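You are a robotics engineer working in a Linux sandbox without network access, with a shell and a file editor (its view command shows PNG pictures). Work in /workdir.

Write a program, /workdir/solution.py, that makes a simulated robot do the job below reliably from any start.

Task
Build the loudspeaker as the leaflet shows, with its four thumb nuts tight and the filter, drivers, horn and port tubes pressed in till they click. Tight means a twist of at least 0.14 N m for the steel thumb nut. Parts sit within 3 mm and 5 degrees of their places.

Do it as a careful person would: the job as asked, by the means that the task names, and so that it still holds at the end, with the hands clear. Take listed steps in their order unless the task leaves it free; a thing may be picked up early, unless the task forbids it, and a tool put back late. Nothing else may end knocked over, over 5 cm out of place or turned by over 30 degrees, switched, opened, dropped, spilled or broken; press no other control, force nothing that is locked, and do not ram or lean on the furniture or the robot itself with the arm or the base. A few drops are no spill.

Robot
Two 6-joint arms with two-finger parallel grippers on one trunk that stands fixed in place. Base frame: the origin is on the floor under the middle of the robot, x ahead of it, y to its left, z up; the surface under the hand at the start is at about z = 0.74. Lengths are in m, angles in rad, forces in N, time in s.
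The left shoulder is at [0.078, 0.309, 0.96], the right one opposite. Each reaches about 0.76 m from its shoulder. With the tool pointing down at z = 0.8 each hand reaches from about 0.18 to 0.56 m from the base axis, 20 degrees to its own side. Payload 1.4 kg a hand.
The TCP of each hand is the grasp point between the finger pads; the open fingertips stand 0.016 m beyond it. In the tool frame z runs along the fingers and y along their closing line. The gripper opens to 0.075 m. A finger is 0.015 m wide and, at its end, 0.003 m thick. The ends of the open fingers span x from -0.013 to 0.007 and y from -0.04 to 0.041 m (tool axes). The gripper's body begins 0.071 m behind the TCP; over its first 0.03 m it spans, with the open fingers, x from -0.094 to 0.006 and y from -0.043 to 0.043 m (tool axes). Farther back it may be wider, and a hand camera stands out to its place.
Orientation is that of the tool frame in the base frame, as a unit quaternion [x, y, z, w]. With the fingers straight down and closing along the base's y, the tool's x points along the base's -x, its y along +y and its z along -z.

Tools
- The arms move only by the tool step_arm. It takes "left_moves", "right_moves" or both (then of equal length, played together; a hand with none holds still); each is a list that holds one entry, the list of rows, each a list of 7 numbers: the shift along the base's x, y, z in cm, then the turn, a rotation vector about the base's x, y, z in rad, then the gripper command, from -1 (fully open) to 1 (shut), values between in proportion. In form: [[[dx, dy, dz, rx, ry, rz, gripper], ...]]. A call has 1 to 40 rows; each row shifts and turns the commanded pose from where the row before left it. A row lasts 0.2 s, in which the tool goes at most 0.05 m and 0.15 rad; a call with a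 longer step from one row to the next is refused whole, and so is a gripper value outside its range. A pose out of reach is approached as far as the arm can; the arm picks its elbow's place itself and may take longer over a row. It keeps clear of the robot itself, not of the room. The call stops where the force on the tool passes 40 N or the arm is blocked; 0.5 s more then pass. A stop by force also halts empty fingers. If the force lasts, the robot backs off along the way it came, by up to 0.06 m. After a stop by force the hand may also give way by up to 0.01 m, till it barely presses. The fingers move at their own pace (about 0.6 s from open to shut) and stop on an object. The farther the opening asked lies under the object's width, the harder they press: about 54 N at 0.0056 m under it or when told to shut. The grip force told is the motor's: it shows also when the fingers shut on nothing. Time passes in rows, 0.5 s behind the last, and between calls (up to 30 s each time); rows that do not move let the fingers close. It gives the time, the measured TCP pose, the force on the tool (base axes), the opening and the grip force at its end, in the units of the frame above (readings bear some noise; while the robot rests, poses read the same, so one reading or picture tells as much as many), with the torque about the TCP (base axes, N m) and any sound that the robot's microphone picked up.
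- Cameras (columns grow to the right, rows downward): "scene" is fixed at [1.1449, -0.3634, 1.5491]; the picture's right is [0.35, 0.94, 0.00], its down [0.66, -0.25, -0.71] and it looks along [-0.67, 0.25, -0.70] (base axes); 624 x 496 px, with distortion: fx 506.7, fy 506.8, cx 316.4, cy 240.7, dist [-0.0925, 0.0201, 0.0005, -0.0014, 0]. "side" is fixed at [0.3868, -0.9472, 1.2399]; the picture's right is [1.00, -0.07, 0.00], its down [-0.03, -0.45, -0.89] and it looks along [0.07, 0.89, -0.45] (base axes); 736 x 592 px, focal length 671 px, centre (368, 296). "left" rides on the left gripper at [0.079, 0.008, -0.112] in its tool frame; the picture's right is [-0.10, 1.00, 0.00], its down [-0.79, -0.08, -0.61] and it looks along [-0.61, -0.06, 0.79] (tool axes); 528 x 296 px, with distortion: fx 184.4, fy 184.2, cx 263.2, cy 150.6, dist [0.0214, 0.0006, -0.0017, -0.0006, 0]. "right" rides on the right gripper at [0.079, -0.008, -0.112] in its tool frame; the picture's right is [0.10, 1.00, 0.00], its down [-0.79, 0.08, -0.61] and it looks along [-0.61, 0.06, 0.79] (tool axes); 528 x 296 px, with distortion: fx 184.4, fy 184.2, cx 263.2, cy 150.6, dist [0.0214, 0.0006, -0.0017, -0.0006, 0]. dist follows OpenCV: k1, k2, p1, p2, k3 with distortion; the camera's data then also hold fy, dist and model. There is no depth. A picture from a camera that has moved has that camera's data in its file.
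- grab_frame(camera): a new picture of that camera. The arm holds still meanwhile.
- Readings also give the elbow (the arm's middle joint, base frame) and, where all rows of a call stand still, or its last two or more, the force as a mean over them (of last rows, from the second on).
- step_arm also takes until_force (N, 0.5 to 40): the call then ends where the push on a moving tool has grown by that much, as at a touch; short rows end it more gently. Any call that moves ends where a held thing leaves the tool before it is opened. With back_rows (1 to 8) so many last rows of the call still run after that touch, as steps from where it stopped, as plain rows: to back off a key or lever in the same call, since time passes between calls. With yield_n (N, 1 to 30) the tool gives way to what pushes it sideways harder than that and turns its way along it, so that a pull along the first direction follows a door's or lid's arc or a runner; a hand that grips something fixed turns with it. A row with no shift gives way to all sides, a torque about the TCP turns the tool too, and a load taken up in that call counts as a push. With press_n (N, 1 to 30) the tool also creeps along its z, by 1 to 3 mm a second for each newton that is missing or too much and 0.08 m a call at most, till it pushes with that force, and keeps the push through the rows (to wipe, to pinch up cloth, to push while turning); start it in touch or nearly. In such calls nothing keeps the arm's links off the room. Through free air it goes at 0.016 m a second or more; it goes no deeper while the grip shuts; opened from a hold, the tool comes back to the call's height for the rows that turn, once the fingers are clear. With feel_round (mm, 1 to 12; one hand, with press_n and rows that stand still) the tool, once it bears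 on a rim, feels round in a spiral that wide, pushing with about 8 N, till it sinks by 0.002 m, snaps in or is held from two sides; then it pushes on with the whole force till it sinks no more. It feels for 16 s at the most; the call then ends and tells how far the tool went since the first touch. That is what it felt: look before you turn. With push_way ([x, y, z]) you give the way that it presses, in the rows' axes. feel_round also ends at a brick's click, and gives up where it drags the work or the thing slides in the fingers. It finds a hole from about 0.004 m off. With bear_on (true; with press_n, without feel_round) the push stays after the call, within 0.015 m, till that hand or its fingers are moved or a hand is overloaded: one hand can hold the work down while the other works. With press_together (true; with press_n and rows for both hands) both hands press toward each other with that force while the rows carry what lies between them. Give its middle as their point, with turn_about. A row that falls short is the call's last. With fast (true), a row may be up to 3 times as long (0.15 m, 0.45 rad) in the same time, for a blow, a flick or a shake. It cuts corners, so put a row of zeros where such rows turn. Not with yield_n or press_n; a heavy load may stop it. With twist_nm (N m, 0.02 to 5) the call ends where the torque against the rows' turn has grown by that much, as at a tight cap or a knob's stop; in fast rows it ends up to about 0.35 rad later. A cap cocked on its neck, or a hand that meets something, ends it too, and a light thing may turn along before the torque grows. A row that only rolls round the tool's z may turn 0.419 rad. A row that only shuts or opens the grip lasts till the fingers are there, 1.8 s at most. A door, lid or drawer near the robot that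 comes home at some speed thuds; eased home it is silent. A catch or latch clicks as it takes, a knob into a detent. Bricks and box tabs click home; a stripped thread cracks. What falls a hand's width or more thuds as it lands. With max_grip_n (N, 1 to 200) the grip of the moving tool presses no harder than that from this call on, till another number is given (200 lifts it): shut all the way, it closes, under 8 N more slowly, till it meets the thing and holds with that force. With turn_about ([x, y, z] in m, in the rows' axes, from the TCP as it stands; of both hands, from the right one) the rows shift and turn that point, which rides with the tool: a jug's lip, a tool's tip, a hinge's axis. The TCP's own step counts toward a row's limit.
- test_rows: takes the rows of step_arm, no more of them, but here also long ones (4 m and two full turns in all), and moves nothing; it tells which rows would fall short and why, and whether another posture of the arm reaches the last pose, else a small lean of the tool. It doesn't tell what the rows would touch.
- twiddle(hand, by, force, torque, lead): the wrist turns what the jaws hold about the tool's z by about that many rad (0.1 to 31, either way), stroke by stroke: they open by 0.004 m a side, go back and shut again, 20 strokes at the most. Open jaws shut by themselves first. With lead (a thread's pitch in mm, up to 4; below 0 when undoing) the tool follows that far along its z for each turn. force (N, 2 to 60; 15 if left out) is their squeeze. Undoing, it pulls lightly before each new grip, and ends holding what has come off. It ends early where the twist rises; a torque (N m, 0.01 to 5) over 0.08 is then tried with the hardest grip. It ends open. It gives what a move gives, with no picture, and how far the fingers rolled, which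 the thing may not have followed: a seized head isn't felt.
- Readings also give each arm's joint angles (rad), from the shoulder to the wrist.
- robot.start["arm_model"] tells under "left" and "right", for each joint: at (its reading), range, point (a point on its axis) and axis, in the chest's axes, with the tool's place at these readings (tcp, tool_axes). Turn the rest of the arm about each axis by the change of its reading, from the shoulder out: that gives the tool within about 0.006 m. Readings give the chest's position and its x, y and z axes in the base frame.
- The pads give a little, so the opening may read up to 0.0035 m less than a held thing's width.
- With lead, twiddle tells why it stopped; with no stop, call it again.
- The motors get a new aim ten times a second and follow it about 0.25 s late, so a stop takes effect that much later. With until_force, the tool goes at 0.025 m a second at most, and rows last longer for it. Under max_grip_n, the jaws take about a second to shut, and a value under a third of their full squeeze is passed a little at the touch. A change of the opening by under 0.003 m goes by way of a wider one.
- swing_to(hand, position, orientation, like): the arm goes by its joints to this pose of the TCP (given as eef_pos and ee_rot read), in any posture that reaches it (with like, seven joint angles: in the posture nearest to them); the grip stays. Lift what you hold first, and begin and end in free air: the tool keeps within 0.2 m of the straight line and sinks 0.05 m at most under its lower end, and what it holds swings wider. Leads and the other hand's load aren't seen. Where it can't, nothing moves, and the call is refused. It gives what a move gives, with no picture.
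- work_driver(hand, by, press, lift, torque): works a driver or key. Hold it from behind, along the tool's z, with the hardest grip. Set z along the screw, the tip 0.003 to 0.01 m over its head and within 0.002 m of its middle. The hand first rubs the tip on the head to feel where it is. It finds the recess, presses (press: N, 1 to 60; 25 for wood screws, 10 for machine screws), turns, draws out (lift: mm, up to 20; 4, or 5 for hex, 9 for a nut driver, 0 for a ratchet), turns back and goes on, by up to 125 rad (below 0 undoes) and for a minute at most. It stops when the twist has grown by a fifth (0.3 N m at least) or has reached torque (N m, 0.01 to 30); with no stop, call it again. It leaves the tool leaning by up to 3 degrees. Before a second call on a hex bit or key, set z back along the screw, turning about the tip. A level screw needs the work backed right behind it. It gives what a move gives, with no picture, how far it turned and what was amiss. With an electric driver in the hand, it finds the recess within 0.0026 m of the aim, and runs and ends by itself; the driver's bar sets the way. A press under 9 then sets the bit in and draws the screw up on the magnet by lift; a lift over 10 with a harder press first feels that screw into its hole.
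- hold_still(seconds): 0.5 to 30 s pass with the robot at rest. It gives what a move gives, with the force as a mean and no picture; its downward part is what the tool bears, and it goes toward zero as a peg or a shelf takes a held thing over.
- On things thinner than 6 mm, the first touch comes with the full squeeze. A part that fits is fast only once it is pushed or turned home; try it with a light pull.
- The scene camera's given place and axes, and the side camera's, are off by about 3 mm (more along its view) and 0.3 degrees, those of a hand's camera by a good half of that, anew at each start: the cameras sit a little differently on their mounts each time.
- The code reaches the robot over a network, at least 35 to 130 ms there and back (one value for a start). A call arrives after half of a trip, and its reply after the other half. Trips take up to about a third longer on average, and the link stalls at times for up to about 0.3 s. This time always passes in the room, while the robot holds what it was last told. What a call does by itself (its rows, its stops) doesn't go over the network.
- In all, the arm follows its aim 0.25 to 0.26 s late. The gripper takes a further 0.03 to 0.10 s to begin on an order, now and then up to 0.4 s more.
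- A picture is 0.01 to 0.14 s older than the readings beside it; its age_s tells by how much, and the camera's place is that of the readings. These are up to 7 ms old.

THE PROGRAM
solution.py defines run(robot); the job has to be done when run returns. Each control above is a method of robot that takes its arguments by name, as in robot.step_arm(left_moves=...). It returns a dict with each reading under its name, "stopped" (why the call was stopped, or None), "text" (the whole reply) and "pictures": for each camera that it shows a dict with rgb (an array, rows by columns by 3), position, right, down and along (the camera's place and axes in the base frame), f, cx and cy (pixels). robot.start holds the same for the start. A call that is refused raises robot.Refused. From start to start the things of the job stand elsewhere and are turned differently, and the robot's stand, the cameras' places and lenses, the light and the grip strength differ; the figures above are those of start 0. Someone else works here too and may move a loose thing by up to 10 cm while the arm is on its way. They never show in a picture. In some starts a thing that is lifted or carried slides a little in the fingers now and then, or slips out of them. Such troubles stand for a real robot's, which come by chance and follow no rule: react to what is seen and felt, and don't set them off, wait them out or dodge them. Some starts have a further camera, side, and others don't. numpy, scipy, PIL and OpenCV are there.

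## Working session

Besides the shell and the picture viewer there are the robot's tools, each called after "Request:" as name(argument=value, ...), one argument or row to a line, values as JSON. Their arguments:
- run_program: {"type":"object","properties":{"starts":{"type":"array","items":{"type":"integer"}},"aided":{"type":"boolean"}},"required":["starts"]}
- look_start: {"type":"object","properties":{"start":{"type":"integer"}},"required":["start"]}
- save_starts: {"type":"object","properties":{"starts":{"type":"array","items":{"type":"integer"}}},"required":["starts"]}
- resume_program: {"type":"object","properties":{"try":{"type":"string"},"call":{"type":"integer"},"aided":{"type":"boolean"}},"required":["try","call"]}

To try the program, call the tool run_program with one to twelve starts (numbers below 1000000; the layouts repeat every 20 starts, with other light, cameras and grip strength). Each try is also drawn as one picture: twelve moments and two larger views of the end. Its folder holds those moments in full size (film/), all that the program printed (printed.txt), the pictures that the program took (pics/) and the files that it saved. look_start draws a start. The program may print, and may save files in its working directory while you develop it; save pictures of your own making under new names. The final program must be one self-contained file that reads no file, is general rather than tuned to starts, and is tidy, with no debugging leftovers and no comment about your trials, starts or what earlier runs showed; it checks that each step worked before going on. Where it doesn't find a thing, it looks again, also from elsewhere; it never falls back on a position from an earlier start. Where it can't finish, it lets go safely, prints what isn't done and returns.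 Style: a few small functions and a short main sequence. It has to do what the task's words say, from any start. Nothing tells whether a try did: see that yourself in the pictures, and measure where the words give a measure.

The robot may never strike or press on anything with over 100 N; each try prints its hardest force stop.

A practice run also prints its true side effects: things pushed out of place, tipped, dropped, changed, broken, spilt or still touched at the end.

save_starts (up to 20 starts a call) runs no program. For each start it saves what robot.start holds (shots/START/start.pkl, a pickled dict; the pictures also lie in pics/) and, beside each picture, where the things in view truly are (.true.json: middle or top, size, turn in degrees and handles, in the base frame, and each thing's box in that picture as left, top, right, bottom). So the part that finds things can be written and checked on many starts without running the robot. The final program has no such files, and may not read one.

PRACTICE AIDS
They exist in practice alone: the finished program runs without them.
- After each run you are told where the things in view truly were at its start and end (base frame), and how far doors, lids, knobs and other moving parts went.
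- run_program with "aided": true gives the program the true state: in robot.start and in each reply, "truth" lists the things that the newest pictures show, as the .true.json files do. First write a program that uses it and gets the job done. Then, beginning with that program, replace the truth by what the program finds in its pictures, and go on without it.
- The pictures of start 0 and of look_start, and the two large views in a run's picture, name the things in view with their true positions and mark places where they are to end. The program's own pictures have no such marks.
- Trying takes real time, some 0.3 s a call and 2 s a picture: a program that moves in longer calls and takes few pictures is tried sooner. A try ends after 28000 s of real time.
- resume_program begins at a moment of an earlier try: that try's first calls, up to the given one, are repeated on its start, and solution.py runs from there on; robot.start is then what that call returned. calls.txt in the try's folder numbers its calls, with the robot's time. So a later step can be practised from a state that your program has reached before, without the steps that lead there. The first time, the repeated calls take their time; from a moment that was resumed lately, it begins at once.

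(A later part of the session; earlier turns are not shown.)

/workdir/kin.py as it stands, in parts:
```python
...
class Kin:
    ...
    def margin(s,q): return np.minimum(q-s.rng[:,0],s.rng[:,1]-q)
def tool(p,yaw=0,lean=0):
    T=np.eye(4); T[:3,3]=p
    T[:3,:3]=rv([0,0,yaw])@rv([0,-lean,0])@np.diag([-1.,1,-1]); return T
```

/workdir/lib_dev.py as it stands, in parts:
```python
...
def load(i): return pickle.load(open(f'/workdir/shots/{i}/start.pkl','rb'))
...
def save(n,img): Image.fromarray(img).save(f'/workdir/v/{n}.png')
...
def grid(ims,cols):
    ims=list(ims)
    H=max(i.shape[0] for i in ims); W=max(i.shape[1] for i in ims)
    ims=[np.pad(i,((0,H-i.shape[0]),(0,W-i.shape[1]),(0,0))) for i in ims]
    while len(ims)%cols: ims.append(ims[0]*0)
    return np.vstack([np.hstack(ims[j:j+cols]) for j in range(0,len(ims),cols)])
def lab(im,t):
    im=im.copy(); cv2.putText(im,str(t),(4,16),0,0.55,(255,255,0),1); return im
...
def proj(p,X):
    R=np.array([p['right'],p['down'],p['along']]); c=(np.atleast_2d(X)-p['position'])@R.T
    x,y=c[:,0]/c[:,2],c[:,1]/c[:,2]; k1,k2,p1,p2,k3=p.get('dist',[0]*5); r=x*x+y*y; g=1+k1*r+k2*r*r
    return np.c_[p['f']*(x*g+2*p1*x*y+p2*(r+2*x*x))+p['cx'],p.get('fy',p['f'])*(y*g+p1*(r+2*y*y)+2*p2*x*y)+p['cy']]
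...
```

```bash
cd /workdir; cat vis.py; cat shapes.py
```

```text
import cv2
import numpy as np
from scipy.spatial.transform import Rotation

MM = 0.001


def turn(vector):
    return cv2.Rodrigues(np.asarray(vector, float))[0]


def frame(position=(0, 0, 0), rotation=np.eye(3)):
    pose = np.eye(4)
    pose[:3, :3], pose[:3, 3] = rotation, position
    return pose


def flat(x, y, z, yaw=0.0):
    return frame((x, y, z), turn((0, 0, yaw)))


def inverse(pose):
    return frame(-pose[:3, :3].T @ pose[:3, 3], pose[:3, :3].T)


def apply(pose, points):
    return np.asarray(points) @ pose[:3, :3].T + pose[:3, 3]


def nudged(pose, twist):
    return frame(pose[:3, 3] + twist[:3], turn(twist[3:]) @ pose[:3, :3])


def twist_to(pose, goal):
    return np.r_[goal[:3, 3] - pose[:3, 3], Rotation.from_matrix(goal[:3, :3] @ pose[:3, :3].T).as_rotvec()]


def yaw_of(pose):
    return np.arctan2(pose[1, 0], pose[0, 0])


EDGE, DARK_LINE = 0, 1


class Shape:
    """Edges to look for and solids that hide them; given in mm, kept in m."""

    def __init__(self, step=3.0):
        self.step, self.marks, self.boxes, self.drums, self.limbs = step, np.zeros((0, 9)), [], [], []
        self.tags = []; self.tag = ''

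    def add(self, points, tangents, kind, weight):
        n = len(points)
        self.tags.append(self.tag)
        self.marks = np.vstack([self.marks, np.c_[points * MM, tangents, [kind] * n, [weight] * n, [len(self.tags) - 1] * n]])

    def line(self, a, b, kind=EDGE, weight=1.0):
        a, b = np.array(a, float), np.array(b, float)
        length = np.linalg.norm(b - a)
        n = max(int(length / self.step + 0.37) - 1, 1)
        self.add(a + np.outer(np.arange(1, n + 1) / (n + 1), b - a), [(b - a) / length] * n, kind, weight)

    def loop(self, corners, **how):
        for a, b in zip(corners, corners[1:] + corners[:1]):
            self.line(a, b, **how)

    def rect(self, x, y, z, at=(0, 0), **how):
        self.loop([(at[0] + i * x, at[1] + j * y, z) for i, j in CORNERS], **how)

    def uprights(self, x, y, z0, z1, **how):
        for i, j in CORNERS:
            self.line((i * x, j * y, z0), (i * x, j * y, z1), **how)

    def ring(self, centre, radius, n, axes=(0, 1), weight=1.0):
        angle = np.arange(n) * 2 * np.pi / n
        u, v = np.eye(3)[list(axes)]
        out, along = np.outer(np.cos(angle), u) + np.outer(np.sin(angle), v), np.outer(-np.sin(angle), u) + np.outer(np.cos(angle), v)
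        self.add(np.array(centre) + radius * out, along, EDGE, weight)

    def box(self, a, b):
        self.boxes.append((np.minimum(a, b) * MM + 0.0003, np.maximum(a, b) * MM - 0.0003))

    def drum(self, radius, z0, z1, at=(0, 0), limbs=0, weight=1.0):
        self.drums.append(np.array([*at, radius - 0.3, z0 + 0.3, z1 - 0.3]) * MM)
        self.tags.append(self.tag)
        for z in np.linspace(z0, z1, limbs + 2)[1:-1]:
            self.limbs.append([at[0] * MM, at[1] * MM, z * MM, radius * MM, weight, len(self.tags) - 1])

    def outline(self, eye):
        """The marks, with the sides of the drums as seen from eye."""
        if not self.limbs:
            return self.marks
        limbs = np.array(self.limbs * 2)
        to_eye = eye[:2] - limbs[:, :2]
        half = np.arccos(np.minimum(limbs[:, 3] / np.linalg.norm(to_eye, axis=1), 1))
        angle = np.arctan2(to_eye[:, 1], to_eye[:, 0]) + half * np.repeat([1, -1], len(self.limbs))
        xy = limbs[:, :2] + limbs[:, 3:4] * np.c_[np.cos(angle), np.sin(angle)]
        return np.vstack([self.marks, np.c_[xy, limbs[:, 2], [[0, 0, 1, EDGE]] * len(xy), limbs[:, 4:]]])

    def hides(self, eye, points):
        way = points - eye + 1e-12
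        hidden = np.zeros(len(points), bool)
        for low, high in self.boxes:
            a, b = (low - eye) / way, (high - eye) / way
            hidden |= np.minimum(a, b).max(1).clip(0) < np.minimum(np.maximum(a, b).min(1), 1)
        for x, y, radius, z0, z1 in self.drums:
            off, flat2 = eye[:2] - (x, y), (way[:, :2] ** 2).sum(1)
            middle = -(way[:, :2] @ off) / flat2
            half = np.sqrt(np.maximum(middle ** 2 - (off @ off - radius ** 2) / flat2, 0))
            a, b = (z0 - eye[2]) / way[:, 2], (z1 - eye[2]) / way[:, 2]
            hidden |= np.maximum(middle - half, np.minimum(a, b)).clip(0) < np.minimum(middle + half, np.maximum(a, b)).clip(None, 1)
        return hidden


CORNERS = [(1, 1), (-1, 1), (-1, -1), (1, -1)]


class View:
    """A picture with its lens and the camera's pose."""

    def __init__(self, picture):
        self.rgb = picture['rgb']
        self.image = self.rgb.astype(np.float32)
        self.focal = np.array([picture['f'], picture.get('fy', picture['f'])])
        self.centre = np.array([picture['cx'], picture['cy']]) - 0.5
        self.dist = np.array(picture.get('dist', np.zeros(5)), float)
        axes = np.array([picture['right'], picture['down'], picture['along']]).T
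        self.pose = frame(picture['position'], Rotation.from_matrix(axes).as_matrix())
        self.clear = np.zeros(self.rgb.shape[:2], np.uint8)
        self.clear[3:-3, 3:-3] = 1

    def project(self, points, pose=None):
        local = apply(inverse(self.pose if pose is None else pose), points)
        x, y = (local[..., i] / np.maximum(local[..., 2], 1e-3) for i in (0, 1))
        x, y = x.clip(-2, 2), y.clip(-2, 2)
        k1, k2, p1, p2, _ = self.dist
        r = x * x + y * y
        gain = 1 + k1 * r + k2 * r * r
        bent = np.stack([x * gain + 2 * p1 * x * y + p2 * (r + 2 * x * x), y * gain + p1 * (r + 2 * y * y) + 2 * p2 * x * y], -1)
        return bent * self.focal + self.centre

    def is_clear(self, pixels):
        height, width = self.clear.shape
        return self.clear[pixels[..., 1].round().clip(0, height - 1).astype(int), pixels[..., 0].round().clip(0, width - 1).astype(int)] > 0


def sample(image, pixels, how=cv2.INTER_LINEAR):
    return cv2.remap(image, pixels.astype(np.float32), None, how, borderMode=cv2.BORDER_REPLICATE)


class Thing:
    def __init__(self, name, shape, pose, spread):
        self.name, self.shape, self.pose, self.spread = name, shape, pose, np.array(spread, float)


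class Marks:
    """The marks of some things that a view can see."""

    def __init__(self, view, things, others=()):
        eye = view.pose[:3, 3]
        marks = [t.shape.outline(apply(inverse(t.pose), eye)) for t in things]
        owner = np.concatenate([[i] * len(m) for i, m in enumerate(marks)]).astype(int)
        points = np.vstack([apply(t.pose, m[:, :3]) for t, m in zip(things, marks)])
        tangents = np.vstack([m[:, 3:6] @ t.pose[:3, :3].T for t, m in zip(things, marks)])
        pixels = view.project(points)
        seen = np.flatnonzero(view.is_clear(pixels))
        for thing in [*things, *others]:
            back = inverse(thing.pose)
            seen = seen[~thing.shape.hides(apply(back, eye), apply(back, points[seen]))]
        marks = np.vstack(marks)[seen]
        self.index = seen
        self.owner, self.local, self.kind, self.pixels = owner[seen], marks[:, :3], marks[:, 6], pixels[seen]
        self.tag = marks[:, 8].astype(int)
        along = view.project(points[seen] + tangents[seen] * MM) - self.pixels
        length = np.linalg.norm(along, axis=1) + 1e-9
        self.along = along / length[:, None]
        self.normal = self.along[:, ::-1] * (1, -1)
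        self.weight = marks[:, 7] * np.minimum(length * np.array([t.shape.step for t in things])[self.owner] / 3, 1)

    def search(self, view, reach, keep=3):
        """The strongest edges across each mark: their offsets in pixels and how clear they are."""
        steps = np.arange(-reach - 2.5, reach + 2.51, 0.5)
        across = self.pixels[:, None] + steps[:, None] * self.normal[:, None]
        colour = sum(sample(view.image, across + k * self.along[:, None], cv2.INTER_CUBIC) for k in (-1, 0, 1)) / 3
        level = colour[:, 4:-4].mean(2) + 40
        edge = np.linalg.norm(colour[:, 5:-3] - colour[:, 3:-5], axis=2) / level
        grey = colour.mean(2)
        line = (np.minimum(grey[:, 8:], grey[:, :-8]) * 0.2 + (grey[:, 8:] + grey[:, :-8]) * 0.4 - grey[:, 4:-4]).clip(0) / level
        strength = np.where(self.kind[:, None] == EDGE, edge, line)
        left, mid, right = strength[:, :-2], strength[:, 1:-1], strength[:, 2:]
        peak = mid * ((mid > left) & (mid >= right) & view.is_clear(across[:, 5:-5]))
        offset = steps[5:-5] + 0.25 * (right - left) / np.maximum(2 * mid - left - right, 1e-6)
        best = np.argsort(-peak, axis=1)[:, :keep]
        peak = np.take_along_axis(peak, best, 1)
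        return np.take_along_axis(offset, best, 1), peak ** 2 / (peak ** 2 + 0.08 ** 2) * (peak / (peak[:, :1] + 1e-6)) ** 0.5


def fit(view, things, camera_spread, reaches=(6, 2.5), others=(), pivot=None):
    """Moves the camera and the things till their marks lie on the picture's edges."""
    bodies = [view, *things]
    prior = [b.pose for b in bodies]
    stiff = np.diag(1 / np.concatenate([camera_spread] + [t.spread for t in things]) ** 2)
    for reach in reaches:
        marks = Marks(view, things, others)
        if len(marks.owner) == 0:
            return None
        offsets, clarity = marks.search(view, reach)
        rows = np.arange(len(marks.owner))[:, None]
        for sigma in np.geomspace(reach * 0.6, max(reach * 0.15, 0.45), 6):
            poses = np.array([t.pose for t in things])[marks.owner]
            arms = np.einsum('nij,nj->ni', poses[:, :3, :3], marks.local)
            points = arms + poses[:, :3, 3]
            errors = offsets - ((view.project(points) - marks.pixels) * marks.normal).sum(1)[:, None]
            odds = clarity * np.exp(-0.5 * (errors / sigma) ** 2)
            trust = odds.sum(1) / (odds.sum(1) + 0.1)
            error = (odds * errors).sum(1) / (odds.sum(1) + 1e-9)
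            local = apply(inverse(view.pose), points)
            n = marks.normal * view.focal / local[:, 2:]
            pull = np.c_[n, -(n * local[:, :2]).sum(1) / local[:, 2]] @ view.pose[:3, :3].T
            slope = np.zeros((len(points), len(stiff)))
            slope[:, :6] = -np.c_[pull, np.cross(points - view.pose[:3, 3], pull)]
            slope[rows, 6 + 6 * marks.owner[:, None] + np.arange(6)] = np.c_[pull, np.cross(arms, pull)]
            weight = trust * marks.weight / (sigma + 0.4) ** 2
            info = slope.T * weight @ slope + stiff
            home = np.concatenate([twist_to(b.pose, p) for b, p in zip(bodies, prior)])
            step = np.linalg.solve(info, slope.T @ (weight * error) + stiff @ home)
            for body, twist in zip(bodies, step.reshape(-1, 6)):
                body.pose = nudged(body.pose, twist)
    marks.trust, marks.error, marks.slope, marks.w, marks.info, marks.pull, marks.stiff, marks.home = trust, error, slope, weight, info, pull, stiff, home
    return marks


def edge_maps(view, blur):
    """For eight directions, how much each pixel looks like an edge that way."""
    image = cv2.GaussianBlur(view.image, (0, 0), 0.7)
    gx, gy = (cv2.Sobel(image, cv2.CV_32F, i, 1 - i) / 8 for i in (1, 0))
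    level = (image.mean(2) + 40) ** 2
    xx, xy, yy = ((a * b).sum(2) / level for a, b in ((gx, gx), (gx, gy), (gy, gy)))
    angle, power = np.arctan2(2 * xy, xx - yy) / 2, xx + yy
    power = power / (power + 0.04 ** 2 + cv2.GaussianBlur(power, (0, 0), 2)) * view.clear
    maps = [cv2.GaussianBlur(power * np.cos(angle - np.float32(k * np.pi / 8)) ** 8, (0, 0), blur) for k in range(8)]
    return np.array([m - cv2.blur(m, (21, 21)) for m in maps]) * view.clear


def edge_score(maps, pixels, normals, weights):
    way = (np.arctan2(normals[..., 1], normals[..., 0]) * 8 / np.pi).round().astype(int) % 8
    height, width = maps.shape[1:]
    column, row = (pixels[..., 0] + 0.5).clip(0, width - 1).astype(int), (pixels[..., 1] + 0.5).clip(0, height - 1).astype(int)
    return (maps[way, row, column] * weights).sum(-1)


def aim_camera(view, things, span, pivot):
    """Turns the camera about the pivot by up to span, to where the things' edges match best."""
    marks = Marks(view, things)
    pick = slice(None, None, len(marks.owner) // 300 + 1)
    points = np.array([apply(things[i].pose, p) for i, p in zip(marks.owner[pick], marks.local[pick])])
    maps = edge_maps(view, 1.5)
    pixels = view.project(points)
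    base = frame(pivot, view.pose[:3, :3])
    moved = lambda w: nudged(base, np.r_[0, 0, 0, view.pose[:3, :3] @ w]) @ inverse(base) @ view.pose
    flow = np.array([view.project(points, moved(w * 0.01)) - pixels for w in np.eye(3)]) / 0.01
    a, b = np.arange(-span, span, 0.008), np.arange(-span, span, 0.016)
    grid = np.stack(np.meshgrid(a, a, b), -1).reshape(-1, 3).astype(np.float32)
    score = edge_score(maps, pixels.astype(np.float32) + np.tensordot(grid, flow.astype(np.float32), 1), marks.normal[pick], marks.weight[pick])
    out = []
    for _ in range(4):
        w = grid[score.argmax()]
        out.append(moved(w))
        score[np.linalg.norm(grid - w, axis=1) < 0.03] = -1e9
    return out
from vis import *
from types import SimpleNamespace
DIM=dict(H=78,wi=53,li=188,F=12,px=37,py=172,sx=47,sy=182,sr=3,kx=31.5,ky=19.7,kz=14,gx=47,g0=24.7,g1=28.7,g2=35.3,g3=39.3,gz=58,l0=-65,l1=65,lz0=37,lz1=53,
 hx=47,hy=182,hr=3.7,dx=15,d1=63,d2=126,dr=22.5,qx=15,qr=20.5,ox=-37.5,oy=95,orad=12.5,
 Rx=150,Ry=94,Lx=140,Ly=95,mi=3,
 fx=30,fy=18,fz=26,bx=52.5,bz=64,by=25,bh=32,br=11,
 padx=25,pady=50,padc=3,nr=11,nz=13,nh=3,
 wr=27,wz=45,wi2=23,wf=38,mr=17,mz=15,hw=25,hz=45,hf=37,tr=16,tz=45,tf=37,tb=12,ti=11.5,
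 )
def make(D):
    d=SimpleNamespace(**D); S={}
    s=S['cabinet']=Shape(4)
    s.tag='top'; s.rect(65,200,d.H)
    s.tag='foot'; s.rect(65,200,0,weight=.3)
    s.tag='corner'; s.uprights(65,200,0,d.H,weight=.5)
    s.tag='label'; s.loop([(-65,d.l0,d.lz0),(-65,d.l1,d.lz0),(-65,d.l1,d.lz1),(-65,d.l0,d.lz1)])
    s.tag='floor'; s.rect(d.wi,d.li,d.F,weight=.3)
    s.tag='socket'; s.rect(d.kx,d.ky,d.kz,kind=DARK_LINE,weight=2)
    s.box((-65,-200,0),(65,200,d.F))
    for k in (1,-1):
        s.tag='inner'; s.line((k*d.wi,-d.py,d.H),(k*d.wi,d.py,d.H)); s.line((-d.px,k*d.li,d.H),(d.px,k*d.li,d.H))
        s.box((k*d.wi,-200,0),(k*65,200,d.H)); s.box((-65,k*d.li,0),(65,k*200,d.H))
    for i,j in CORNERS:
        s.tag='posttop'; s.line((i*d.px,j*d.py,d.H),(i*d.wi,j*d.py,d.H)); s.line((i*d.px,j*d.py,d.H),(i*d.px,j*d.li,d.H))
        s.tag='post'
        for x,y in ((d.px,d.py),(d.px,d.li),(d.wi,d.py)): s.line((i*x,j*y,d.F),(i*x,j*y,d.H),weight=.5)
        s.box((i*d.px,j*d.py,0),(i*d.wi,j*d.li,d.H))
        s.tag='stud'; s.drum(d.sr,d.H,95,(i*d.sx,j*d.sy),limbs=4,weight=.5)
        s.tag='guide'
        for y in (d.g0,d.g1,d.g2,d.g3): s.line((i*d.gx,j*y,d.F),(i*d.gx,j*y,d.gz),weight=.3)
    s=S['baffle']=Shape(4)
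    s.tag='top'; s.rect(65,200,9); s.tag='foot'; s.rect(65,200,0); s.box((-65,-200,0),(65,200,9))
    s.tag='square'; s.rect(d.qr,d.qr,9,at=(d.qx,0))
    for i,j in CORNERS: s.tag='hole'; s.ring((i*d.hx,j*d.hy,9),d.hr,8)
    for j in (1,-1):
        s.tag='round'; s.ring((d.dx,j*d.d1,9),d.dr,32); s.ring((d.dx,j*d.d2,9),d.dr,32)
        s.tag='port'; s.ring((d.ox,j*d.oy,9),d.orad,20)
    for n,x,y in (('matR',d.Rx,d.Ry),('matL',d.Lx,d.Ly)):
        s=S[n]=Shape(5); s.tag='in'; s.rect(x-d.mi,y-d.mi,8)
    s=S['filter']=Shape(3)
    s.tag='top'; s.rect(d.fx,d.fy,d.fz); s.tag='foot'; s.rect(d.fx,d.fy,0); s.tag='up'; s.uprights(d.fx,d.fy,0,d.fz); s.box((-d.fx,-d.fy,0),(d.fx,d.fy,d.fz))
    s=S['brace']=Shape(3)
    s.tag='top'; s.rect(3,d.bx,d.bz); s.tag='foot'; s.rect(3,d.bx,0); s.tag='up'; s.uprights(3,d.bx,4,d.bz); s.box((-3,-d.bx,0),(3,d.bx,d.bz))
    s.tag='hole'
    for i,j in CORNERS: s.ring((3*i,j*d.by,d.bh),d.br,20,axes=(1,2))
    s=S['pad']=Shape(3)
    s.tag='top'; s.rect(d.padx,d.pady,20-d.padc); s.tag='foot'; s.rect(d.padx,d.pady,0,weight=.3); s.box((-d.padx,-d.pady,0),(d.padx,d.pady,20-d.padc))
    s=S['nut']=Shape(3)
    s.tag='top'; s.ring((0,0,d.nz),d.nr,24); s.tag='hole'; s.ring((0,0,d.nz),d.nh,8); s.tag='foot'; s.ring((0,0,0),d.nr,24,weight=.5); s.tag='side'; s.drum(d.nr,0,d.nz,limbs=3)
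    s=S['driver']=Shape(3)
    s.tag='top'; s.ring((0,0,d.wz),d.wr,48); s.tag='in'; s.ring((0,0,d.wz),d.wi2,48); s.tag='under'; s.ring((0,0,d.wf),d.wr,48); s.tag='side'; s.drum(d.wr,d.wf,d.wz,limbs=2)
    s.tag='magnet'; s.drum(d.mr,0,d.mz,limbs=4); s.tag='foot'; s.ring((0,0,0),d.mr,32,weight=.5); s.drum(19,d.mz,d.wf)
    s=S['horn']=Shape(3)
    s.tag='top'; s.rect(d.hw,d.hw,d.hz); s.tag='under'; s.rect(d.hw,d.hw,d.hf); s.tag='up'; s.uprights(d.hw,d.hw,d.hf,d.hz); s.box((-d.hw,-d.hw,d.hf),(d.hw,d.hw,d.hz)); s.drum(15,0,d.hf)
    s=S['port']=Shape(3)
    s.tag='top'; s.ring((0,0,d.tz),d.tr,32); s.tag='in'; s.ring((0,0,d.tz),d.ti,24,weight=.3); s.tag='under'; s.ring((0,0,d.tf),d.tr,32); s.tag='side'; s.drum(d.tr,d.tf,d.tz,limbs=2)
    s.tag='tube'; s.drum(d.tb,0,d.tf,limbs=10); s.tag='foot'; s.ring((0,0,0),d.tb,24)
    return S
KIND={'plywood speaker cabinet':'cabinet','plywood brace':'brace','felt pad':'pad','speaker baffle':'baffle','filter module':'filter','steel thumb nut':'nut','cone driver':'driver','treble horn':'horn'}
def world(T,S):
    sp=[.0007,.0007,1e-4,1e-4,1e-4,.006]; out=[]
    for t in T:
        k=KIND[t['name']]; out.append(Thing(k,S[k],flat(*t['centre'][:2],t['foot_top_z'][0],np.radians(t['yaw']+90)),sp))
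    g=lambda n:[t for t in out if t.name==n]
    h=g('horn')[0].pose; f=g('filter')[0].pose
    out.append(Thing('matL',S['matL'],h@flat(-.1,0,-.008),sp)); out.append(Thing('matR',S['matR'],f@flat(.02,.059,-.008),sp))
    out[-1].spread[:2]=out[-2].spread[:2]=.003
    for y in (.07,-.07): out.append(Thing('port',S['port'],h@flat(0,y,0),sp))
    return out
def draw(view,things,k=3,marks=None):
    im=cv2.resize(view.rgb,None,fx=k,fy=k,interpolation=cv2.INTER_CUBIC)
    m=Marks(view,things)
    for p in m.pixels: cv2.circle(im,tuple(int(v) for v in ((p+.5)*k-.5)*16),16,(0,255,0),-1,cv2.LINE_AA,4)
    return im
def grip_mask(view,side):
    poly=np.array([(105,225),(125,195),(160,160),(213,112),(222,120),(215,205),(265,205),(268,232),(305,232),(305,130),(314,120),(345,150),(406,215),(362,265),(365,296),(150,296),(145,265)])
    if side=='left': poly=np.array([(125,220),(165,170),(213,124),(224,135),(223,225),(260,225),(262,208),(305,205),(305,120),(313,115),(360,160),(402,195),(417,225),(385,260),(380,296),(165,296),(165,265)])
    cv2.fillPoly(view.clear,[poly],0)
```

```bash
cd /workdir; cat kin.py rec.py lib_dev.py solution.py
```

```text
import numpy as np
from scipy.spatial.transform import Rotation as Rot
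def rv(w): return Rot.from_rotvec(w).as_matrix()
class Kin:
    def __init__(s,start,side):
        m=start['arm_model'][side]; keep=[0,1,3,4,5,6]
        c=np.array(start['chest position'])
        s.at=np.array(m['at'])[keep]; s.rng=np.array(m['range'])[keep]
        s.pt=np.array(m['point'])[keep]+c; s.ax=np.array(m['axis'])[keep]; s.ax/=np.linalg.norm(s.ax,axis=1)[:,None]
        s.T0=np.eye(4); s.T0[:3,3]=np.array(m['tcp'])+c; s.T0[:3,:3]=Rot.from_matrix(np.array(m['tool_axes']).T).as_matrix()
    def fk(s,q,full=False):
        R=np.eye(3); t=np.zeros(3); P=[];A=[]
        for i in range(6):
            P.append(R@s.pt[i]+t); A.append(R@s.ax[i])
            Ri=rv(s.ax[i]*(q[i]-s.at[i])); t=R@(s.pt[i]-Ri@s.pt[i])+t; R=R@Ri
        T=np.eye(4); T[:3,:3]=R@s.T0[:3,:3]; T[:3,3]=R@s.T0[:3,3]+t
        return (T,np.array(P),np.array(A)) if full else T
    def jac(s,q):
        T,P,A=s.fk(q,True)
        return T,np.vstack([np.cross(A,T[:3,3]-P).T,A.T])
    def ik(s,T,q=None):
        q=np.array([0,0.8,1.0,1.0,1.57,0]) if q is None else q.copy()
        for _ in range(60):
            F,J=s.jac(q)
            e=np.r_[T[:3,3]-F[:3,3],Rot.from_matrix(T[:3,:3]@F[:3,:3].T).as_rotvec()]
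            if np.abs(e).max()<1e-5: return q,True
            d=np.linalg.solve(J.T@J+1e-5*np.eye(6),J.T@e); d*=min(1,0.4/np.abs(d).max())
            q=q+d; q[2]=max(q[2],0.25)
        return q,False
    def margin(s,q): return np.minimum(q-s.rng[:,0],s.rng[:,1]-q)
def tool(p,yaw=0,lean=0):
    T=np.eye(4); T[:3,3]=p
    T[:3,:3]=rv([0,0,yaw])@rv([0,-lean,0])@np.diag([-1.,1,-1]); return T
import numpy as np, pickle, time
from kin import *
KEEP=[0,1,3,4,5,6]
class Rec:
    def __init__(s,robot):
        s.r=robot; s.log=[]; s.last=robot.start
        s.K={h:Kin(robot.start,h) for h in ('left','right')}
        s.cmd={h:s.pose(h) for h in s.K}; s.g={h:-1 for h in s.K}
        s.log.append(('start',{},robot.start))
    def pose(s,h):
        T=np.eye(4); T[:3,3]=s.last[h+'_eef_pos']; T[:3,:3]=Rot.from_quat(s.last[h+'_ee_rot']).as_matrix(); return T
    def q(s,h): return np.array(s.last[h+'_joint angles'])[KEEP]
    def call(s,name,**k):
        t=time.time(); r=getattr(s.r,name)(**k)
        if 'clock' in r: s.last=r
        s.log.append((name,k,dict(r,real=time.time()-t,cmd={h:c.copy() for h,c in s.cmd.items()})))
        if r['stopped'] or 'out of reach' in r['text']: print('!!',name,r['stopped'],[l for l in r['text'].split('\n') if 'reach' in l])
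        return r
    def rows(s,h,Ts):
        out=[]
        for T in Ts:
            C=s.cmd[h]
            out.append([float(v) for v in np.r_[(T[:3,3]-C[:3,3])*100,Rot.from_matrix(T[:3,:3]@C[:3,:3].T).as_rotvec(),s.g[h]]]); s.cmd[h]=T
        return out
    def play(s,h,Ts,**k):
        for i in range(0,len(Ts),40): r=s.call('step_arm',**{h+'_moves':[s.rows(h,Ts[i:i+40])]},**k)
        return r
    def line(s,A,B,step=0.035,turn=0.12):
        d=B[:3,3]-A[:3,3]; w=Rot.from_matrix(B[:3,:3]@A[:3,:3].T).as_rotvec()
        n=int(max(np.linalg.norm(d)/step,np.linalg.norm(w)/turn))+1; out=[]
        for i in range(1,n+1):
            T=np.eye(4); T[:3,3]=A[:3,3]+d*i/n; T[:3,:3]=rv(w*i/n)@A[:3,:3]; out.append(T)
        return out
    def go(s,h,T,still=1,**k):
        K=s.K[h]; q0,_=K.ik(s.cmd[h],s.q(h)); q1,ok=K.ik(T)
        if not ok or K.margin(q1).min()<0.02: print('UNREACHABLE',h,T[:3,3],q1); return None
        Ts=s.line(s.cmd[h],T); q=q0; good=True
        for X in Ts:
            q,ok=K.ik(X,q); good&=ok and K.margin(q).min()>0.005
        if not good:
            n=len(Ts)*3//2+1; Ts=[K.fk(q0+(q1-q0)*i/n) for i in range(1,n+1)]
        return s.play(h,Ts+[Ts[-1]]*still,**k)
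    def pic(s,c):
        r=s.call('grab_frame',camera=c); s.log[-1][2]['state']=s.last; return r['pictures'][c]
    def save(s): pickle.dump(s.log,open('log.pkl','wb'))
import pickle, json, numpy as np, cv2
from PIL import Image
def load(i): return pickle.load(open(f'/workdir/shots/{i}/start.pkl','rb'))
def truth(i):
    out=[]
    import glob
    for f in sorted(glob.glob(f'/workdir/shots/{i}/pics/*.true.json')):
        for t in json.load(open(f))['things']:
            if not any(o['name']==t['name'] and o['centre']==t['centre'] for o in out): out.append(t)
    return out
def up(img,k): return cv2.resize(img,None,fx=k,fy=k,interpolation=cv2.INTER_CUBIC)
def save(n,img): Image.fromarray(img).save(f'/workdir/v/{n}.png')
def pics(run):
    L=pickle.load(open(f'/workdir/runs/{run}/log.pkl','rb'))
    return L[0][2],[(k['camera'],r['pictures'][k['camera']],r['state']) for n,k,r in L if n=='grab_frame']
def grid(ims,cols):
    ims=list(ims)
    H=max(i.shape[0] for i in ims); W=max(i.shape[1] for i in ims)
    ims=[np.pad(i,((0,H-i.shape[0]),(0,W-i.shape[1]),(0,0))) for i in ims]
    while len(ims)%cols: ims.append(ims[0]*0)
    return np.vstack([np.hstack(ims[j:j+cols]) for j in range(0,len(ims),cols)])
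def lab(im,t):
    im=im.copy(); cv2.putText(im,str(t),(4,16),0,0.55,(255,255,0),1); return im
def Kmat(p): return np.array([[p['f'],0,p['cx']],[0,p.get('fy',p['f']),p['cy']],[0,0,1]])
def undist(p):
    return cv2.undistort(p['rgb'],Kmat(p),np.array(p['dist'],float)) if 'dist' in p else p['rgb']
def ray(p,uv):
    uv=np.atleast_2d(np.array(uv,float))
    n=cv2.undistortPoints(uv[:,None],Kmat(p),np.array(p.get('dist',[0]*5),float))[:,0]
    return n[:,:1]*p['right']+n[:,1:]*p['down']+p['along']
def proj(p,X):
    R=np.array([p['right'],p['down'],p['along']]); c=(np.atleast_2d(X)-p['position'])@R.T
    x,y=c[:,0]/c[:,2],c[:,1]/c[:,2]; k1,k2,p1,p2,k3=p.get('dist',[0]*5); r=x*x+y*y; g=1+k1*r+k2*r*r
    return np.c_[p['f']*(x*g+2*p1*x*y+p2*(r+2*x*x))+p['cx'],p.get('fy',p['f'])*(y*g+p1*(r+2*y*y)+2*p2*x*y)+p['cy']]
def tri(obs):
    A=np.zeros((3,3)); b=np.zeros(3)
    for p,uv in obs:
        d=ray(p,uv)[0]; d/=np.linalg.norm(d); M=np.eye(3)-np.outer(d,d); A+=M; b+=M@p['position']
    return np.linalg.solve(A,b)
def onz(p,uv,z):
    d=ray(p,uv); return p['position']+d*((z-p['position'][2])/d[:,2:])
import sys,os; sys.path.insert(0,'/workdir')
from rec import *
def run(robot):
    R=Rec(robot); rad=np.radians
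    def grips(h):
        for g in (-1,-.3,.4,1):
            R.g[h]=g; R.play(h,[R.cmd[h]]*4); R.pic(h)
        R.g[h]=-1
    R.go('right',tool([0.5,-0.25,0.95],0,rad(20)))
    R.go('right',tool([0.66,-0.12,0.87],rad(10),rad(42))); grips('right')
    R.go('right',tool([0.66,-0.2,0.95],rad(0),rad(55)))
    for p,y,l in (([.78,-.24,1.0],5,70),([.79,-.22,1.03],5,70),([.79,-.27,1.02],5,72),([.79,-.2,1.01],8,75)):
        R.go('right',tool(p,rad(y),rad(l))); R.pic('right')
    R.go('right',tool([0.6,-0.3,0.97],0,rad(40)))
    R.go('left',tool([0.5,0.2,0.95],0,rad(20)))
    R.go('left',tool([0.66,0.03,0.88],rad(-25),rad(50))); grips('left')
    R.save()
```

View /workdir/start0/pics/000_scene.png

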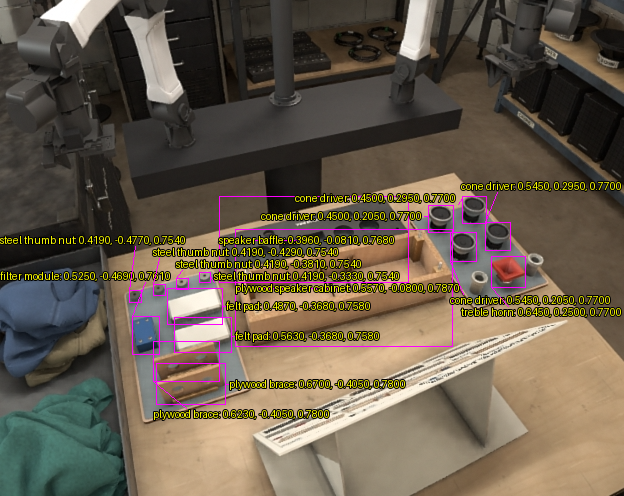

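View /workdir/start0/pics/000_side.png

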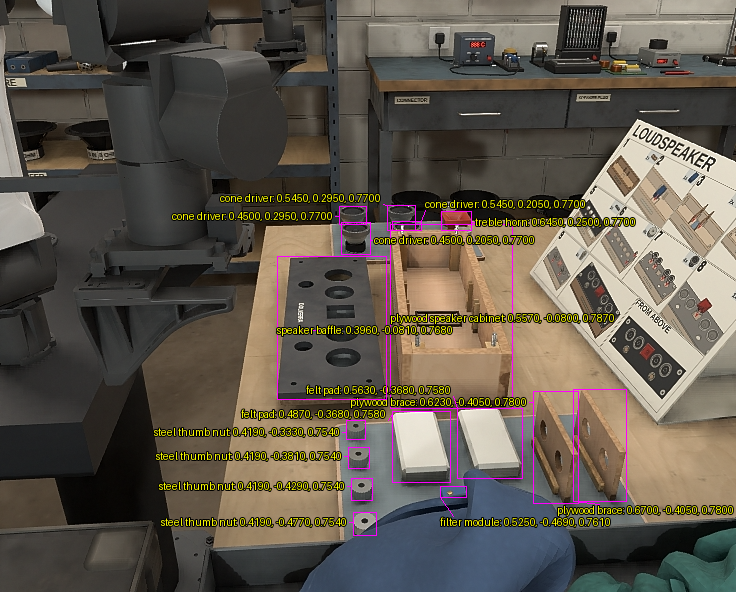

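```bash
cd /workdir; ls v runs runs/003_start0 ; cat leaf.py t2.py ba2.py; cat shots/0/pics/*scene.true.json | head -c 2500
```

```text
runs:
002_start0
003_start0
003_start10
003_start15
003_start4

runs/003_start0:
calls.txt
film
film.png
log.pkl
pics
printed.txt
solution.py

v:
a.png
b.png
c.png
m0.png
m1.png
from lib_dev import *
import glob
a=load(19)['pictures']['side']; b=load(0)['pictures']['side']; c=load(12)['pictures']['side']
TL=tri([(a,(488,157)),(b,(637.5,119)),(c,(450,128))]); BR=tri([(a,(630,359)),(b,(658,422)),(c,(531,316))]); BL=tri([(a,(427,303)),(b,(530,273)),(c,(396,253))])
print(TL,BR,BL)
W,H=1600,1160
u,v=np.meshgrid(np.linspace(-.03,1.03,W),np.linspace(-.03,1.03,H))
X=TL+u.reshape(-1,1)*(BR-BL)+v.reshape(-1,1)*(BL-TL)
def rect(p):
    m=proj(p,X).astype(np.float32).reshape(H,W,2); return cv2.remap(p['rgb'],m[...,0],m[...,1],cv2.INTER_CUBIC)
ref=rect(a); sift=cv2.SIFT_create(1500)
def feat(im): return sift.detectAndCompute(cv2.resize(cv2.cvtColor(im,cv2.COLOR_RGB2GRAY),None,fx=.33,fy=.33,interpolation=cv2.INTER_AREA),None)
k0,d0=feat(ref); outs=[]
for run in ('003_start0','003_start4','003_start10','003_start15'):
    s,P=pics(run)
    for i in (0,1,2,22,23):
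        im=rect(P[i][1]); k,d=feat(im)
        m=[x for x,y in cv2.BFMatcher().knnMatch(d,d0,k=2) if x.distance<.8*y.distance]
        if len(m)<12: continue
        Hm,inl=cv2.findHomography(np.float32([k[x.queryIdx].pt for x in m])/.33,np.float32([k0[x.trainIdx].pt for x in m])/.33,cv2.RANSAC,6)
        w=cv2.warpPerspective(im,Hm,(W,H)); print(run,i,inl.sum())
        if inl.sum()>20: outs.append(w)
top=[]
for cx in range(4):
    sl=np.s_[130:490,20+cx*385:20+cx*385+410]
    g=lambda im: cv2.GaussianBlur(cv2.cvtColor(im[sl],cv2.COLOR_RGB2GRAY).astype(np.float32),(0,0),2)
    acc=[]
    for w in outs:
        try:
            cc,M=cv2.findTransformECC(g(ref),g(w),np.eye(3,dtype=np.float32),cv2.MOTION_HOMOGRAPHY,(3,60,1e-5))
            if cc>.85: acc.append(cv2.warpPerspective(w[sl],M,(410,360),flags=cv2.WARP_INVERSE_MAP+cv2.INTER_CUBIC,borderMode=cv2.BORDER_REPLICATE))
        except cv2.error: pass
    print(cx,len(acc)); m=np.mean(acc,0).astype(np.float32); m=m+1.5*(m-cv2.GaussianBlur(m,(0,0),4))
    top.append(up(m.clip(0,255).astype(np.uint8),2))
save('a',grid(top,2)); save('b',cv2.resize(ref,None,fx=.7,fy=.7))
from lib_dev import *; from shapes import *; from kin import Kin
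np.set_printoptions(precision=1,suppress=True,linewidth=170)
poses=pickle.load(open('poses.pkl','rb')); KEEP=[0,1,3,4,5,6]
for run in ('003_start0','003_start4','003_start10','003_start15'):
    s,P=pics(run)
    for h in ('right','left'):
        K=Kin(s,h); A=[];b=[];rows=[]
        for i,(c,p,st) in enumerate(P):
            if c!=h or (run,i) not in poses: continue
            q=np.array(st[h+'_joint angles'])[KEEP]; T,Pt,Ax=K.fk(q,True); C=View(p).pose; e=twist_to(C,poses[run,i])
            J=np.vstack([np.cross(Ax,C[:3,3]-Pt).T,Ax.T]); M=np.kron(np.eye(2),T[:3,:3])
            com=T[:3,3]-T[:3,2]*.13-T[:3,0]*.04
            tau=np.array([np.cross(com-Pt[j],[0,0,-1])@Ax[j] for j in range(6)])
            rows.append((i,np.linalg.solve(J,e)*1000,tau*100))
            w=np.array([1/.0005]*3+[1/.003]*3)[:,None]
            A.append(np.c_[J,M,J[:,1:5]*tau[1:5]/.3]*w); b.append(e*w[:,0])
        A=np.vstack(A); b=np.concatenate(b)
        for n in (12,16):
            pr=np.array([.02]*6+[.0015]*3+[.003]*3+[.02]*4)[:n]
            x=np.linalg.solve(A[:,:n].T@A[:,:n]+np.diag(pr**-2),A[:,:n].T@b); r=(b-A[:,:n]@x).reshape(-1,6)/w[:,0]
            print(run,h,x*1000,'res',r.std(0)*1000)
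        if run=='003_start0':
            for r in rows: print('   ',*r)
from lib_dev import *; from shapes import *; import collections,sys
poses=pickle.load(open('poses.pkl','rb'))
RUNS={run:pics(run)[1] for run in ('003_start0','003_start4','003_start10','003_start15')}
G=float(sys.argv[1]); D=pickle.load(open('dim.pkl','rb')); names=[n for n in D if n not in ('mi','gz')]; intr=np.zeros(3)
for it in range(4):
    S=make(D); SD=[make(dict(D,**{n:D[n]+1e-3})) for n in names]
    H=np.eye(len(names)+3)/2**2; g=np.zeros(len(names)+3); st=collections.defaultdict(list)
    for (run,i),pose in poses.items():
        c,p,_=RUNS[run][i]; V=View(p); grip_mask(V,c); V.pose=pose; V.image=(255*(V.image/255)**G*(1+.8*(G-1))).astype(np.float32); W=world(truth(int(run.split('start')[1])),S)
        for w in W: w.spread[:2]*=.7
        V.centre=V.centre+intr[:2]; V.focal=V.focal+intr[2]
        m=fit(V,W,[.01]*3+[.03]*3,(4,2.5)); poses[run,i]=V.pose
        eyes=[apply(inverse(t.pose),V.pose[:3,3]) for t in W]
        base=[t.shape.outline(e)[:,:3] for t,e in zip(W,eyes)]; Jd=np.zeros((len(m.owner),len(names)+3))
        for k,Sk in enumerate(SD):
            ds=[]
            for t,e,b in zip(W,eyes,base):
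                a,o=Sk[t.name],t.shape
                ds.append(b*0 if a.marks.shape==o.marks.shape and (a.marks==o.marks).all() and a.limbs==o.limbs else (a.outline(e)[:,:3]-b)@t.pose[:3,:3].T/1e-3)
            Jd[:,k]=(np.vstack(ds)[m.index]*m.pull).sum(1)
        Jd[:,-3:-1]=m.normal; Jd[:,-1]=((m.pixels-V.centre)/V.focal*m.normal).sum(1)
        B=m.slope.T*m.w@Jd; C=np.linalg.solve(m.info,B)
        H+=Jd.T*m.w@Jd-B.T@C; g+=Jd.T@(m.w*m.error)-C.T@(m.slope.T@(m.w*m.error)+m.stiff@m.home)
        for o,tg,tr,e in zip(m.owner,m.tag,m.trust,m.error): st[W[o].name,W[o].shape.tags[tg]].append((tr,e))
    d=np.linalg.solve(H,g)*1.1
    for n,x in zip(names,d): D[n]+=x
    intr+=d[-3:]; print(it,intr.round(2),np.abs(d).max())
sd=np.sqrt(np.diag(np.linalg.inv(H)))
print(' '.join('%s=%.2f'%(n,D[n]) for n,s in zip(names,sd)))
print(np.mean([a*b*b for v in st.values() for a,b in v]),np.mean([a for v in st.values() for a,b in v])); 0 and print('; '.join('%s %s %.2f %.2f'%(*k,np.mean([a for a,b in v]),np.sqrt(sum(a*b*b for a,b in v)/sum(a for a,b in v))) for k,v in sorted(st.items())))
0 and pickle.dump(poses,open('poses.pkl','wb'))
{"time_s": 0.0, "things": [{"name": "plywood speaker cabinet", "centre": [0.557, -0.08, 0.787], "size": [0.4, 0.13, 0.095], "yaw": -94.0, "tilt": 0, "foot_top_z": [0.74, 0.835], "box": [235, 229, 452, 346]}, {"name": "plywood brace", "centre": [0.623, -0.405, 0.78], "size": [0.105, 0.006, 0.064], "yaw": -90.0, "tilt": 0, "foot_top_z": [0.748, 0.812], "box": [153, 341, 219, 381]}, {"name": "felt pad", "centre": [0.563, -0.368, 0.758], "size": [0.1, 0.05, 0.02], "yaw": -90.0, "tilt": 0, "foot_top_z": [0.748, 0.768], "box": [174, 317, 231, 352]}, {"name": "plywood brace", "centre": [0.67, -0.405, 0.78], "size": [0.105, 0.006, 0.064], "yaw": -90.0, "tilt":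 0, "foot_top_z": [0.748, 0.812], "box": [156, 363, 225, 404]}, {"name": "felt pad", "centre": [0.487, -0.368, 0.758], "size": [0.1, 0.05, 0.02], "yaw": -90.0, "tilt": 0, "foot_top_z": [0.748, 0.768], "box": [167, 288, 222, 324]}, {"name": "speaker baffle", "centre": [0.396, -0.081, 0.768], "size": [0.4, 0.13, 0.009], "yaw": -91.0, "tilt": 0, "foot_top_z": [0.764, 0.773], "box": [219, 196, 408, 282]}, {"name": "filter module", "centre": [0.525, -0.469, 0.761], "size": [0.036, 0.06, 0.026], "yaw": -90.0, "tilt": 0, "foot_top_z": [0.748, 0.774], "box": [132, 316, 159, 354]}, {"name": "steel thumb nut", "centre": [0.419, -0.333, 0.754], "size": [0.022, 0.022, 0.013], "yaw": -90.0, "tilt": 0, "foot_top_z": [0.748, 0.761], "box": [199, 272, 210, 282]}, {"name": "steel thumb nut", "centre": [0.419, -0.381, 0.754], "size": [0.022, 0.022, 0.013], "yaw": -90.0, "tilt": 0, "foot_top_z": [0.748, 0.761], "box": [176, 278, 188, 289]}, {"name": "steel thumb nut", "centre": [0.419, -0.429, 0.754], "size": [0.022, 0.022, 0.013], "yaw": -90.0, "tilt": 0, "foot_top_z": [0.748, 0.761], "box": [153, 284, 165, 295]}, {"name": "steel thumb nut", "centre": [0.419, -0.477, 0.754], "size": [0.022, 0.022, 0.013], "yaw": -90.0, "tilt": 0, "foot_top_z": [0.748, 0.761], "box": [129, 290, 141, 302]}, {"name": "cone driver", "centre": [0.45, 0.205, 0.77], "size": [0.054, 0.054, 0.045], "yaw": -90.0, "tilt": 0, "foot_top_z": [0.748, 0.793], "box": [428, 205, 453, 232]}, {"name": "cone driver", "centre": [0.45, 0.295, 0.77], "size": [0.054, 0.054, 0.045], "yaw": -90.0, "tilt": 0, "foot_top_z": [0.748, 0.793], "box": [462, 196, 486, 223]}, {"name": "cone driver", "centre": [0.545, 0.205, 0.77], "size": [0.054, 0.054, 0.045], "yaw": -90.0, "tilt": 0, "foot_top_z": [0.748, 0.793], "box": [450, 232, 476, 261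]}, {"name": "cone driver", "centre": 
```

```bash
cd /workdir; export OMP_NUM_THREADS=1 OPENBLAS_NUM_THREADS=1; cat > t.py <<'E'
from lib_dev import *; from kin import *
a=load(19)['pictures']['side']; b=load(0)['pictures']['side']; c=load(12)['pictures']['side']
for i in range(20):
    s=load(i); print(i, list(s['pictures']), end='; ')
print()
s=load(0); K=Kin(s,'right'); rad=np.radians
print(K.rng)
for p,y,l in (([.76,-.2,.98],5,70),([.78,-.2,.98],5,75),([.79,-.22,.98],5,80),([.8,-.22,.98],5,85),([.8,-.22,1.0],5,90),([.74,-.2,.94],8,60)):
    T=tool(p,rad(y),rad(l)); q,ok=K.ik(T); print(p,l,ok,K.margin(q).round(2), (T@[.079,0,-.112,1]).round(3))
E
python t.py
```

```text
0 ['scene', 'right', 'left', 'side']; 1 ['scene', 'right', 'left', 'side']; 2 ['scene', 'right', 'left', 'side']; 3 ['scene', 'right', 'left', 'side']; 4 ['scene', 'right', 'left', 'side']; 5 ['scene', 'right', 'left', 'side']; 6 ['scene', 'right', 'left', 'side']; 7 ['scene', 'right', 'left', 'side']; 8 ['scene', 'right', 'left', 'side']; 9 ['scene', 'right', 'left', 'side']; 10 ['scene', 'right', 'left', 'side']; 11 ['scene', 'right', 'left', 'side']; 12 ['scene', 'right', 'left', 'side']; 13 ['scene', 'right', 'left', 'side']; 14 ['scene', 'right', 'left', 'side']; 15 ['scene', 'right', 'left', 'side']; 16 ['scene', 'right', 'left', 'side']; 17 ['scene', 'right', 'left', 'side']; 18 ['scene', 'right', 'left', 'side']; 19 ['scene', 'right', 'left', 'side']; 
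[[-2.58309  3.01942]
 [-1.53589  2.05949]
 [ 0.03491  3.05433]
 [-1.53589  1.53589]
 [ 0.03491  3.10669]
 [-2.05949  2.05949]]
[0.76, -0.2, 0.98] 70 True [2.74 1.04 0.74 1.41 1.47 2.04] [ 0.628 -0.212  0.944  1.   ]
[0.78, -0.2, 0.98] 75 True [2.73 0.97 0.68 1.5  1.47 2.04] [ 0.652 -0.211  0.933  1.   ]
[0.79, -0.22, 0.98] 80 True [2.7  0.97 0.76 1.4  1.51 2.05] [ 0.666 -0.231  0.922  1.   ]
[0.8, -0.22, 0.98] 85 True [2.7  0.93 0.77 1.27 1.51 2.06] [ 0.682 -0.23   0.911  1.   ]
[0.8, -0.22, 1.0] 90 True [2.7  0.97 0.83 1.15 1.51 2.06] [ 0.688 -0.23   0.921  1.   ]
[0.74, -0.2, 0.94] 60 True [2.73 1.01 0.7  1.23 1.53 2.06] [ 0.605 -0.219  0.928  1.   ]
```

View /workdir/v/b.png

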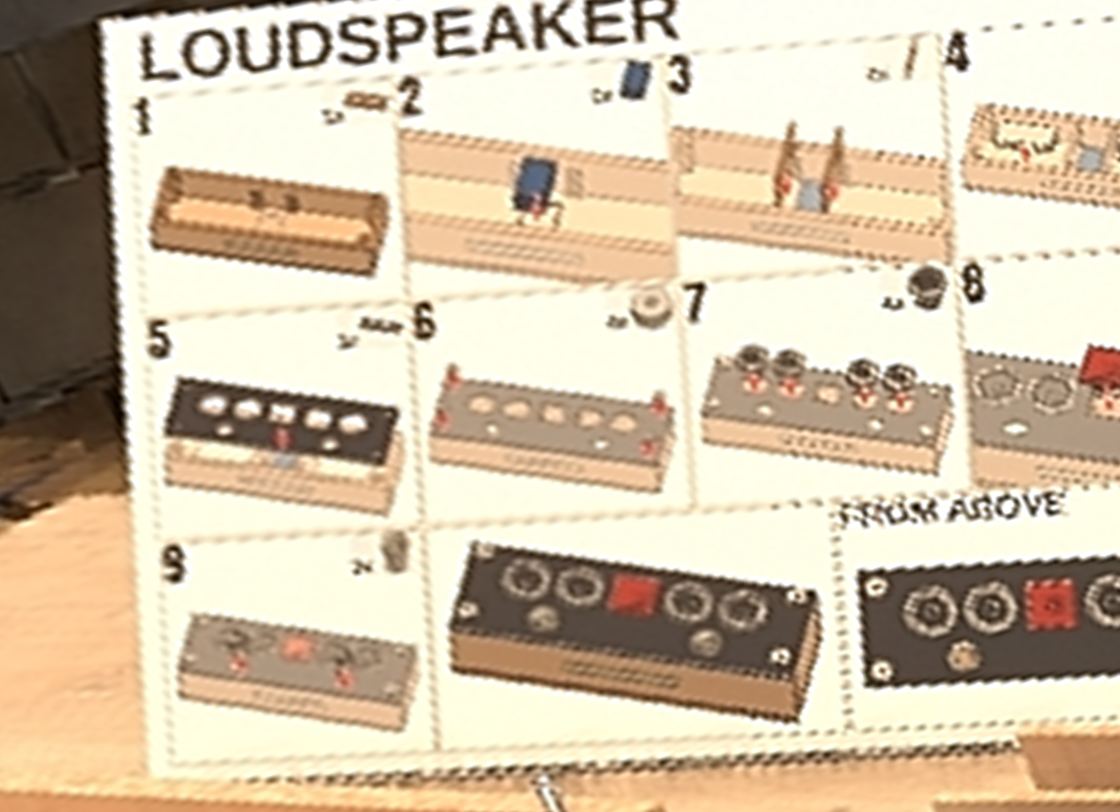

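```bash
cd /workdir; export OMP_NUM_THREADS=1 OPENBLAS_NUM_THREADS=1; cat > t.py <<'E'
from lib_dev import *
ims=[]
for i in range(20):
    p=load(i)['pictures']['side']
    x,y=np.meshgrid(np.arange(1.0,0.6,-.002),np.arange(.25,-.4,-.002),indexing='ij')
    m=proj(p,np.c_[x.ravel(),y.ravel(),np.full(x.size,.74)]).astype(np.float32).reshape(*x.shape,2)
    im=cv2.remap(p['rgb'],m[...,0],m[...,1],cv2.INTER_LINEAR)
    for xx in (.75,.8): im[int((1-xx)/.002),::4]=(255,0,0)
    for yy in (0,-.2): im[::4,int((.25-yy)/.002)]=(255,0,0)
    ims.append(lab(im,i))
save('a',grid(ims,4))
E
python t.py
```

```text
(no output)
```

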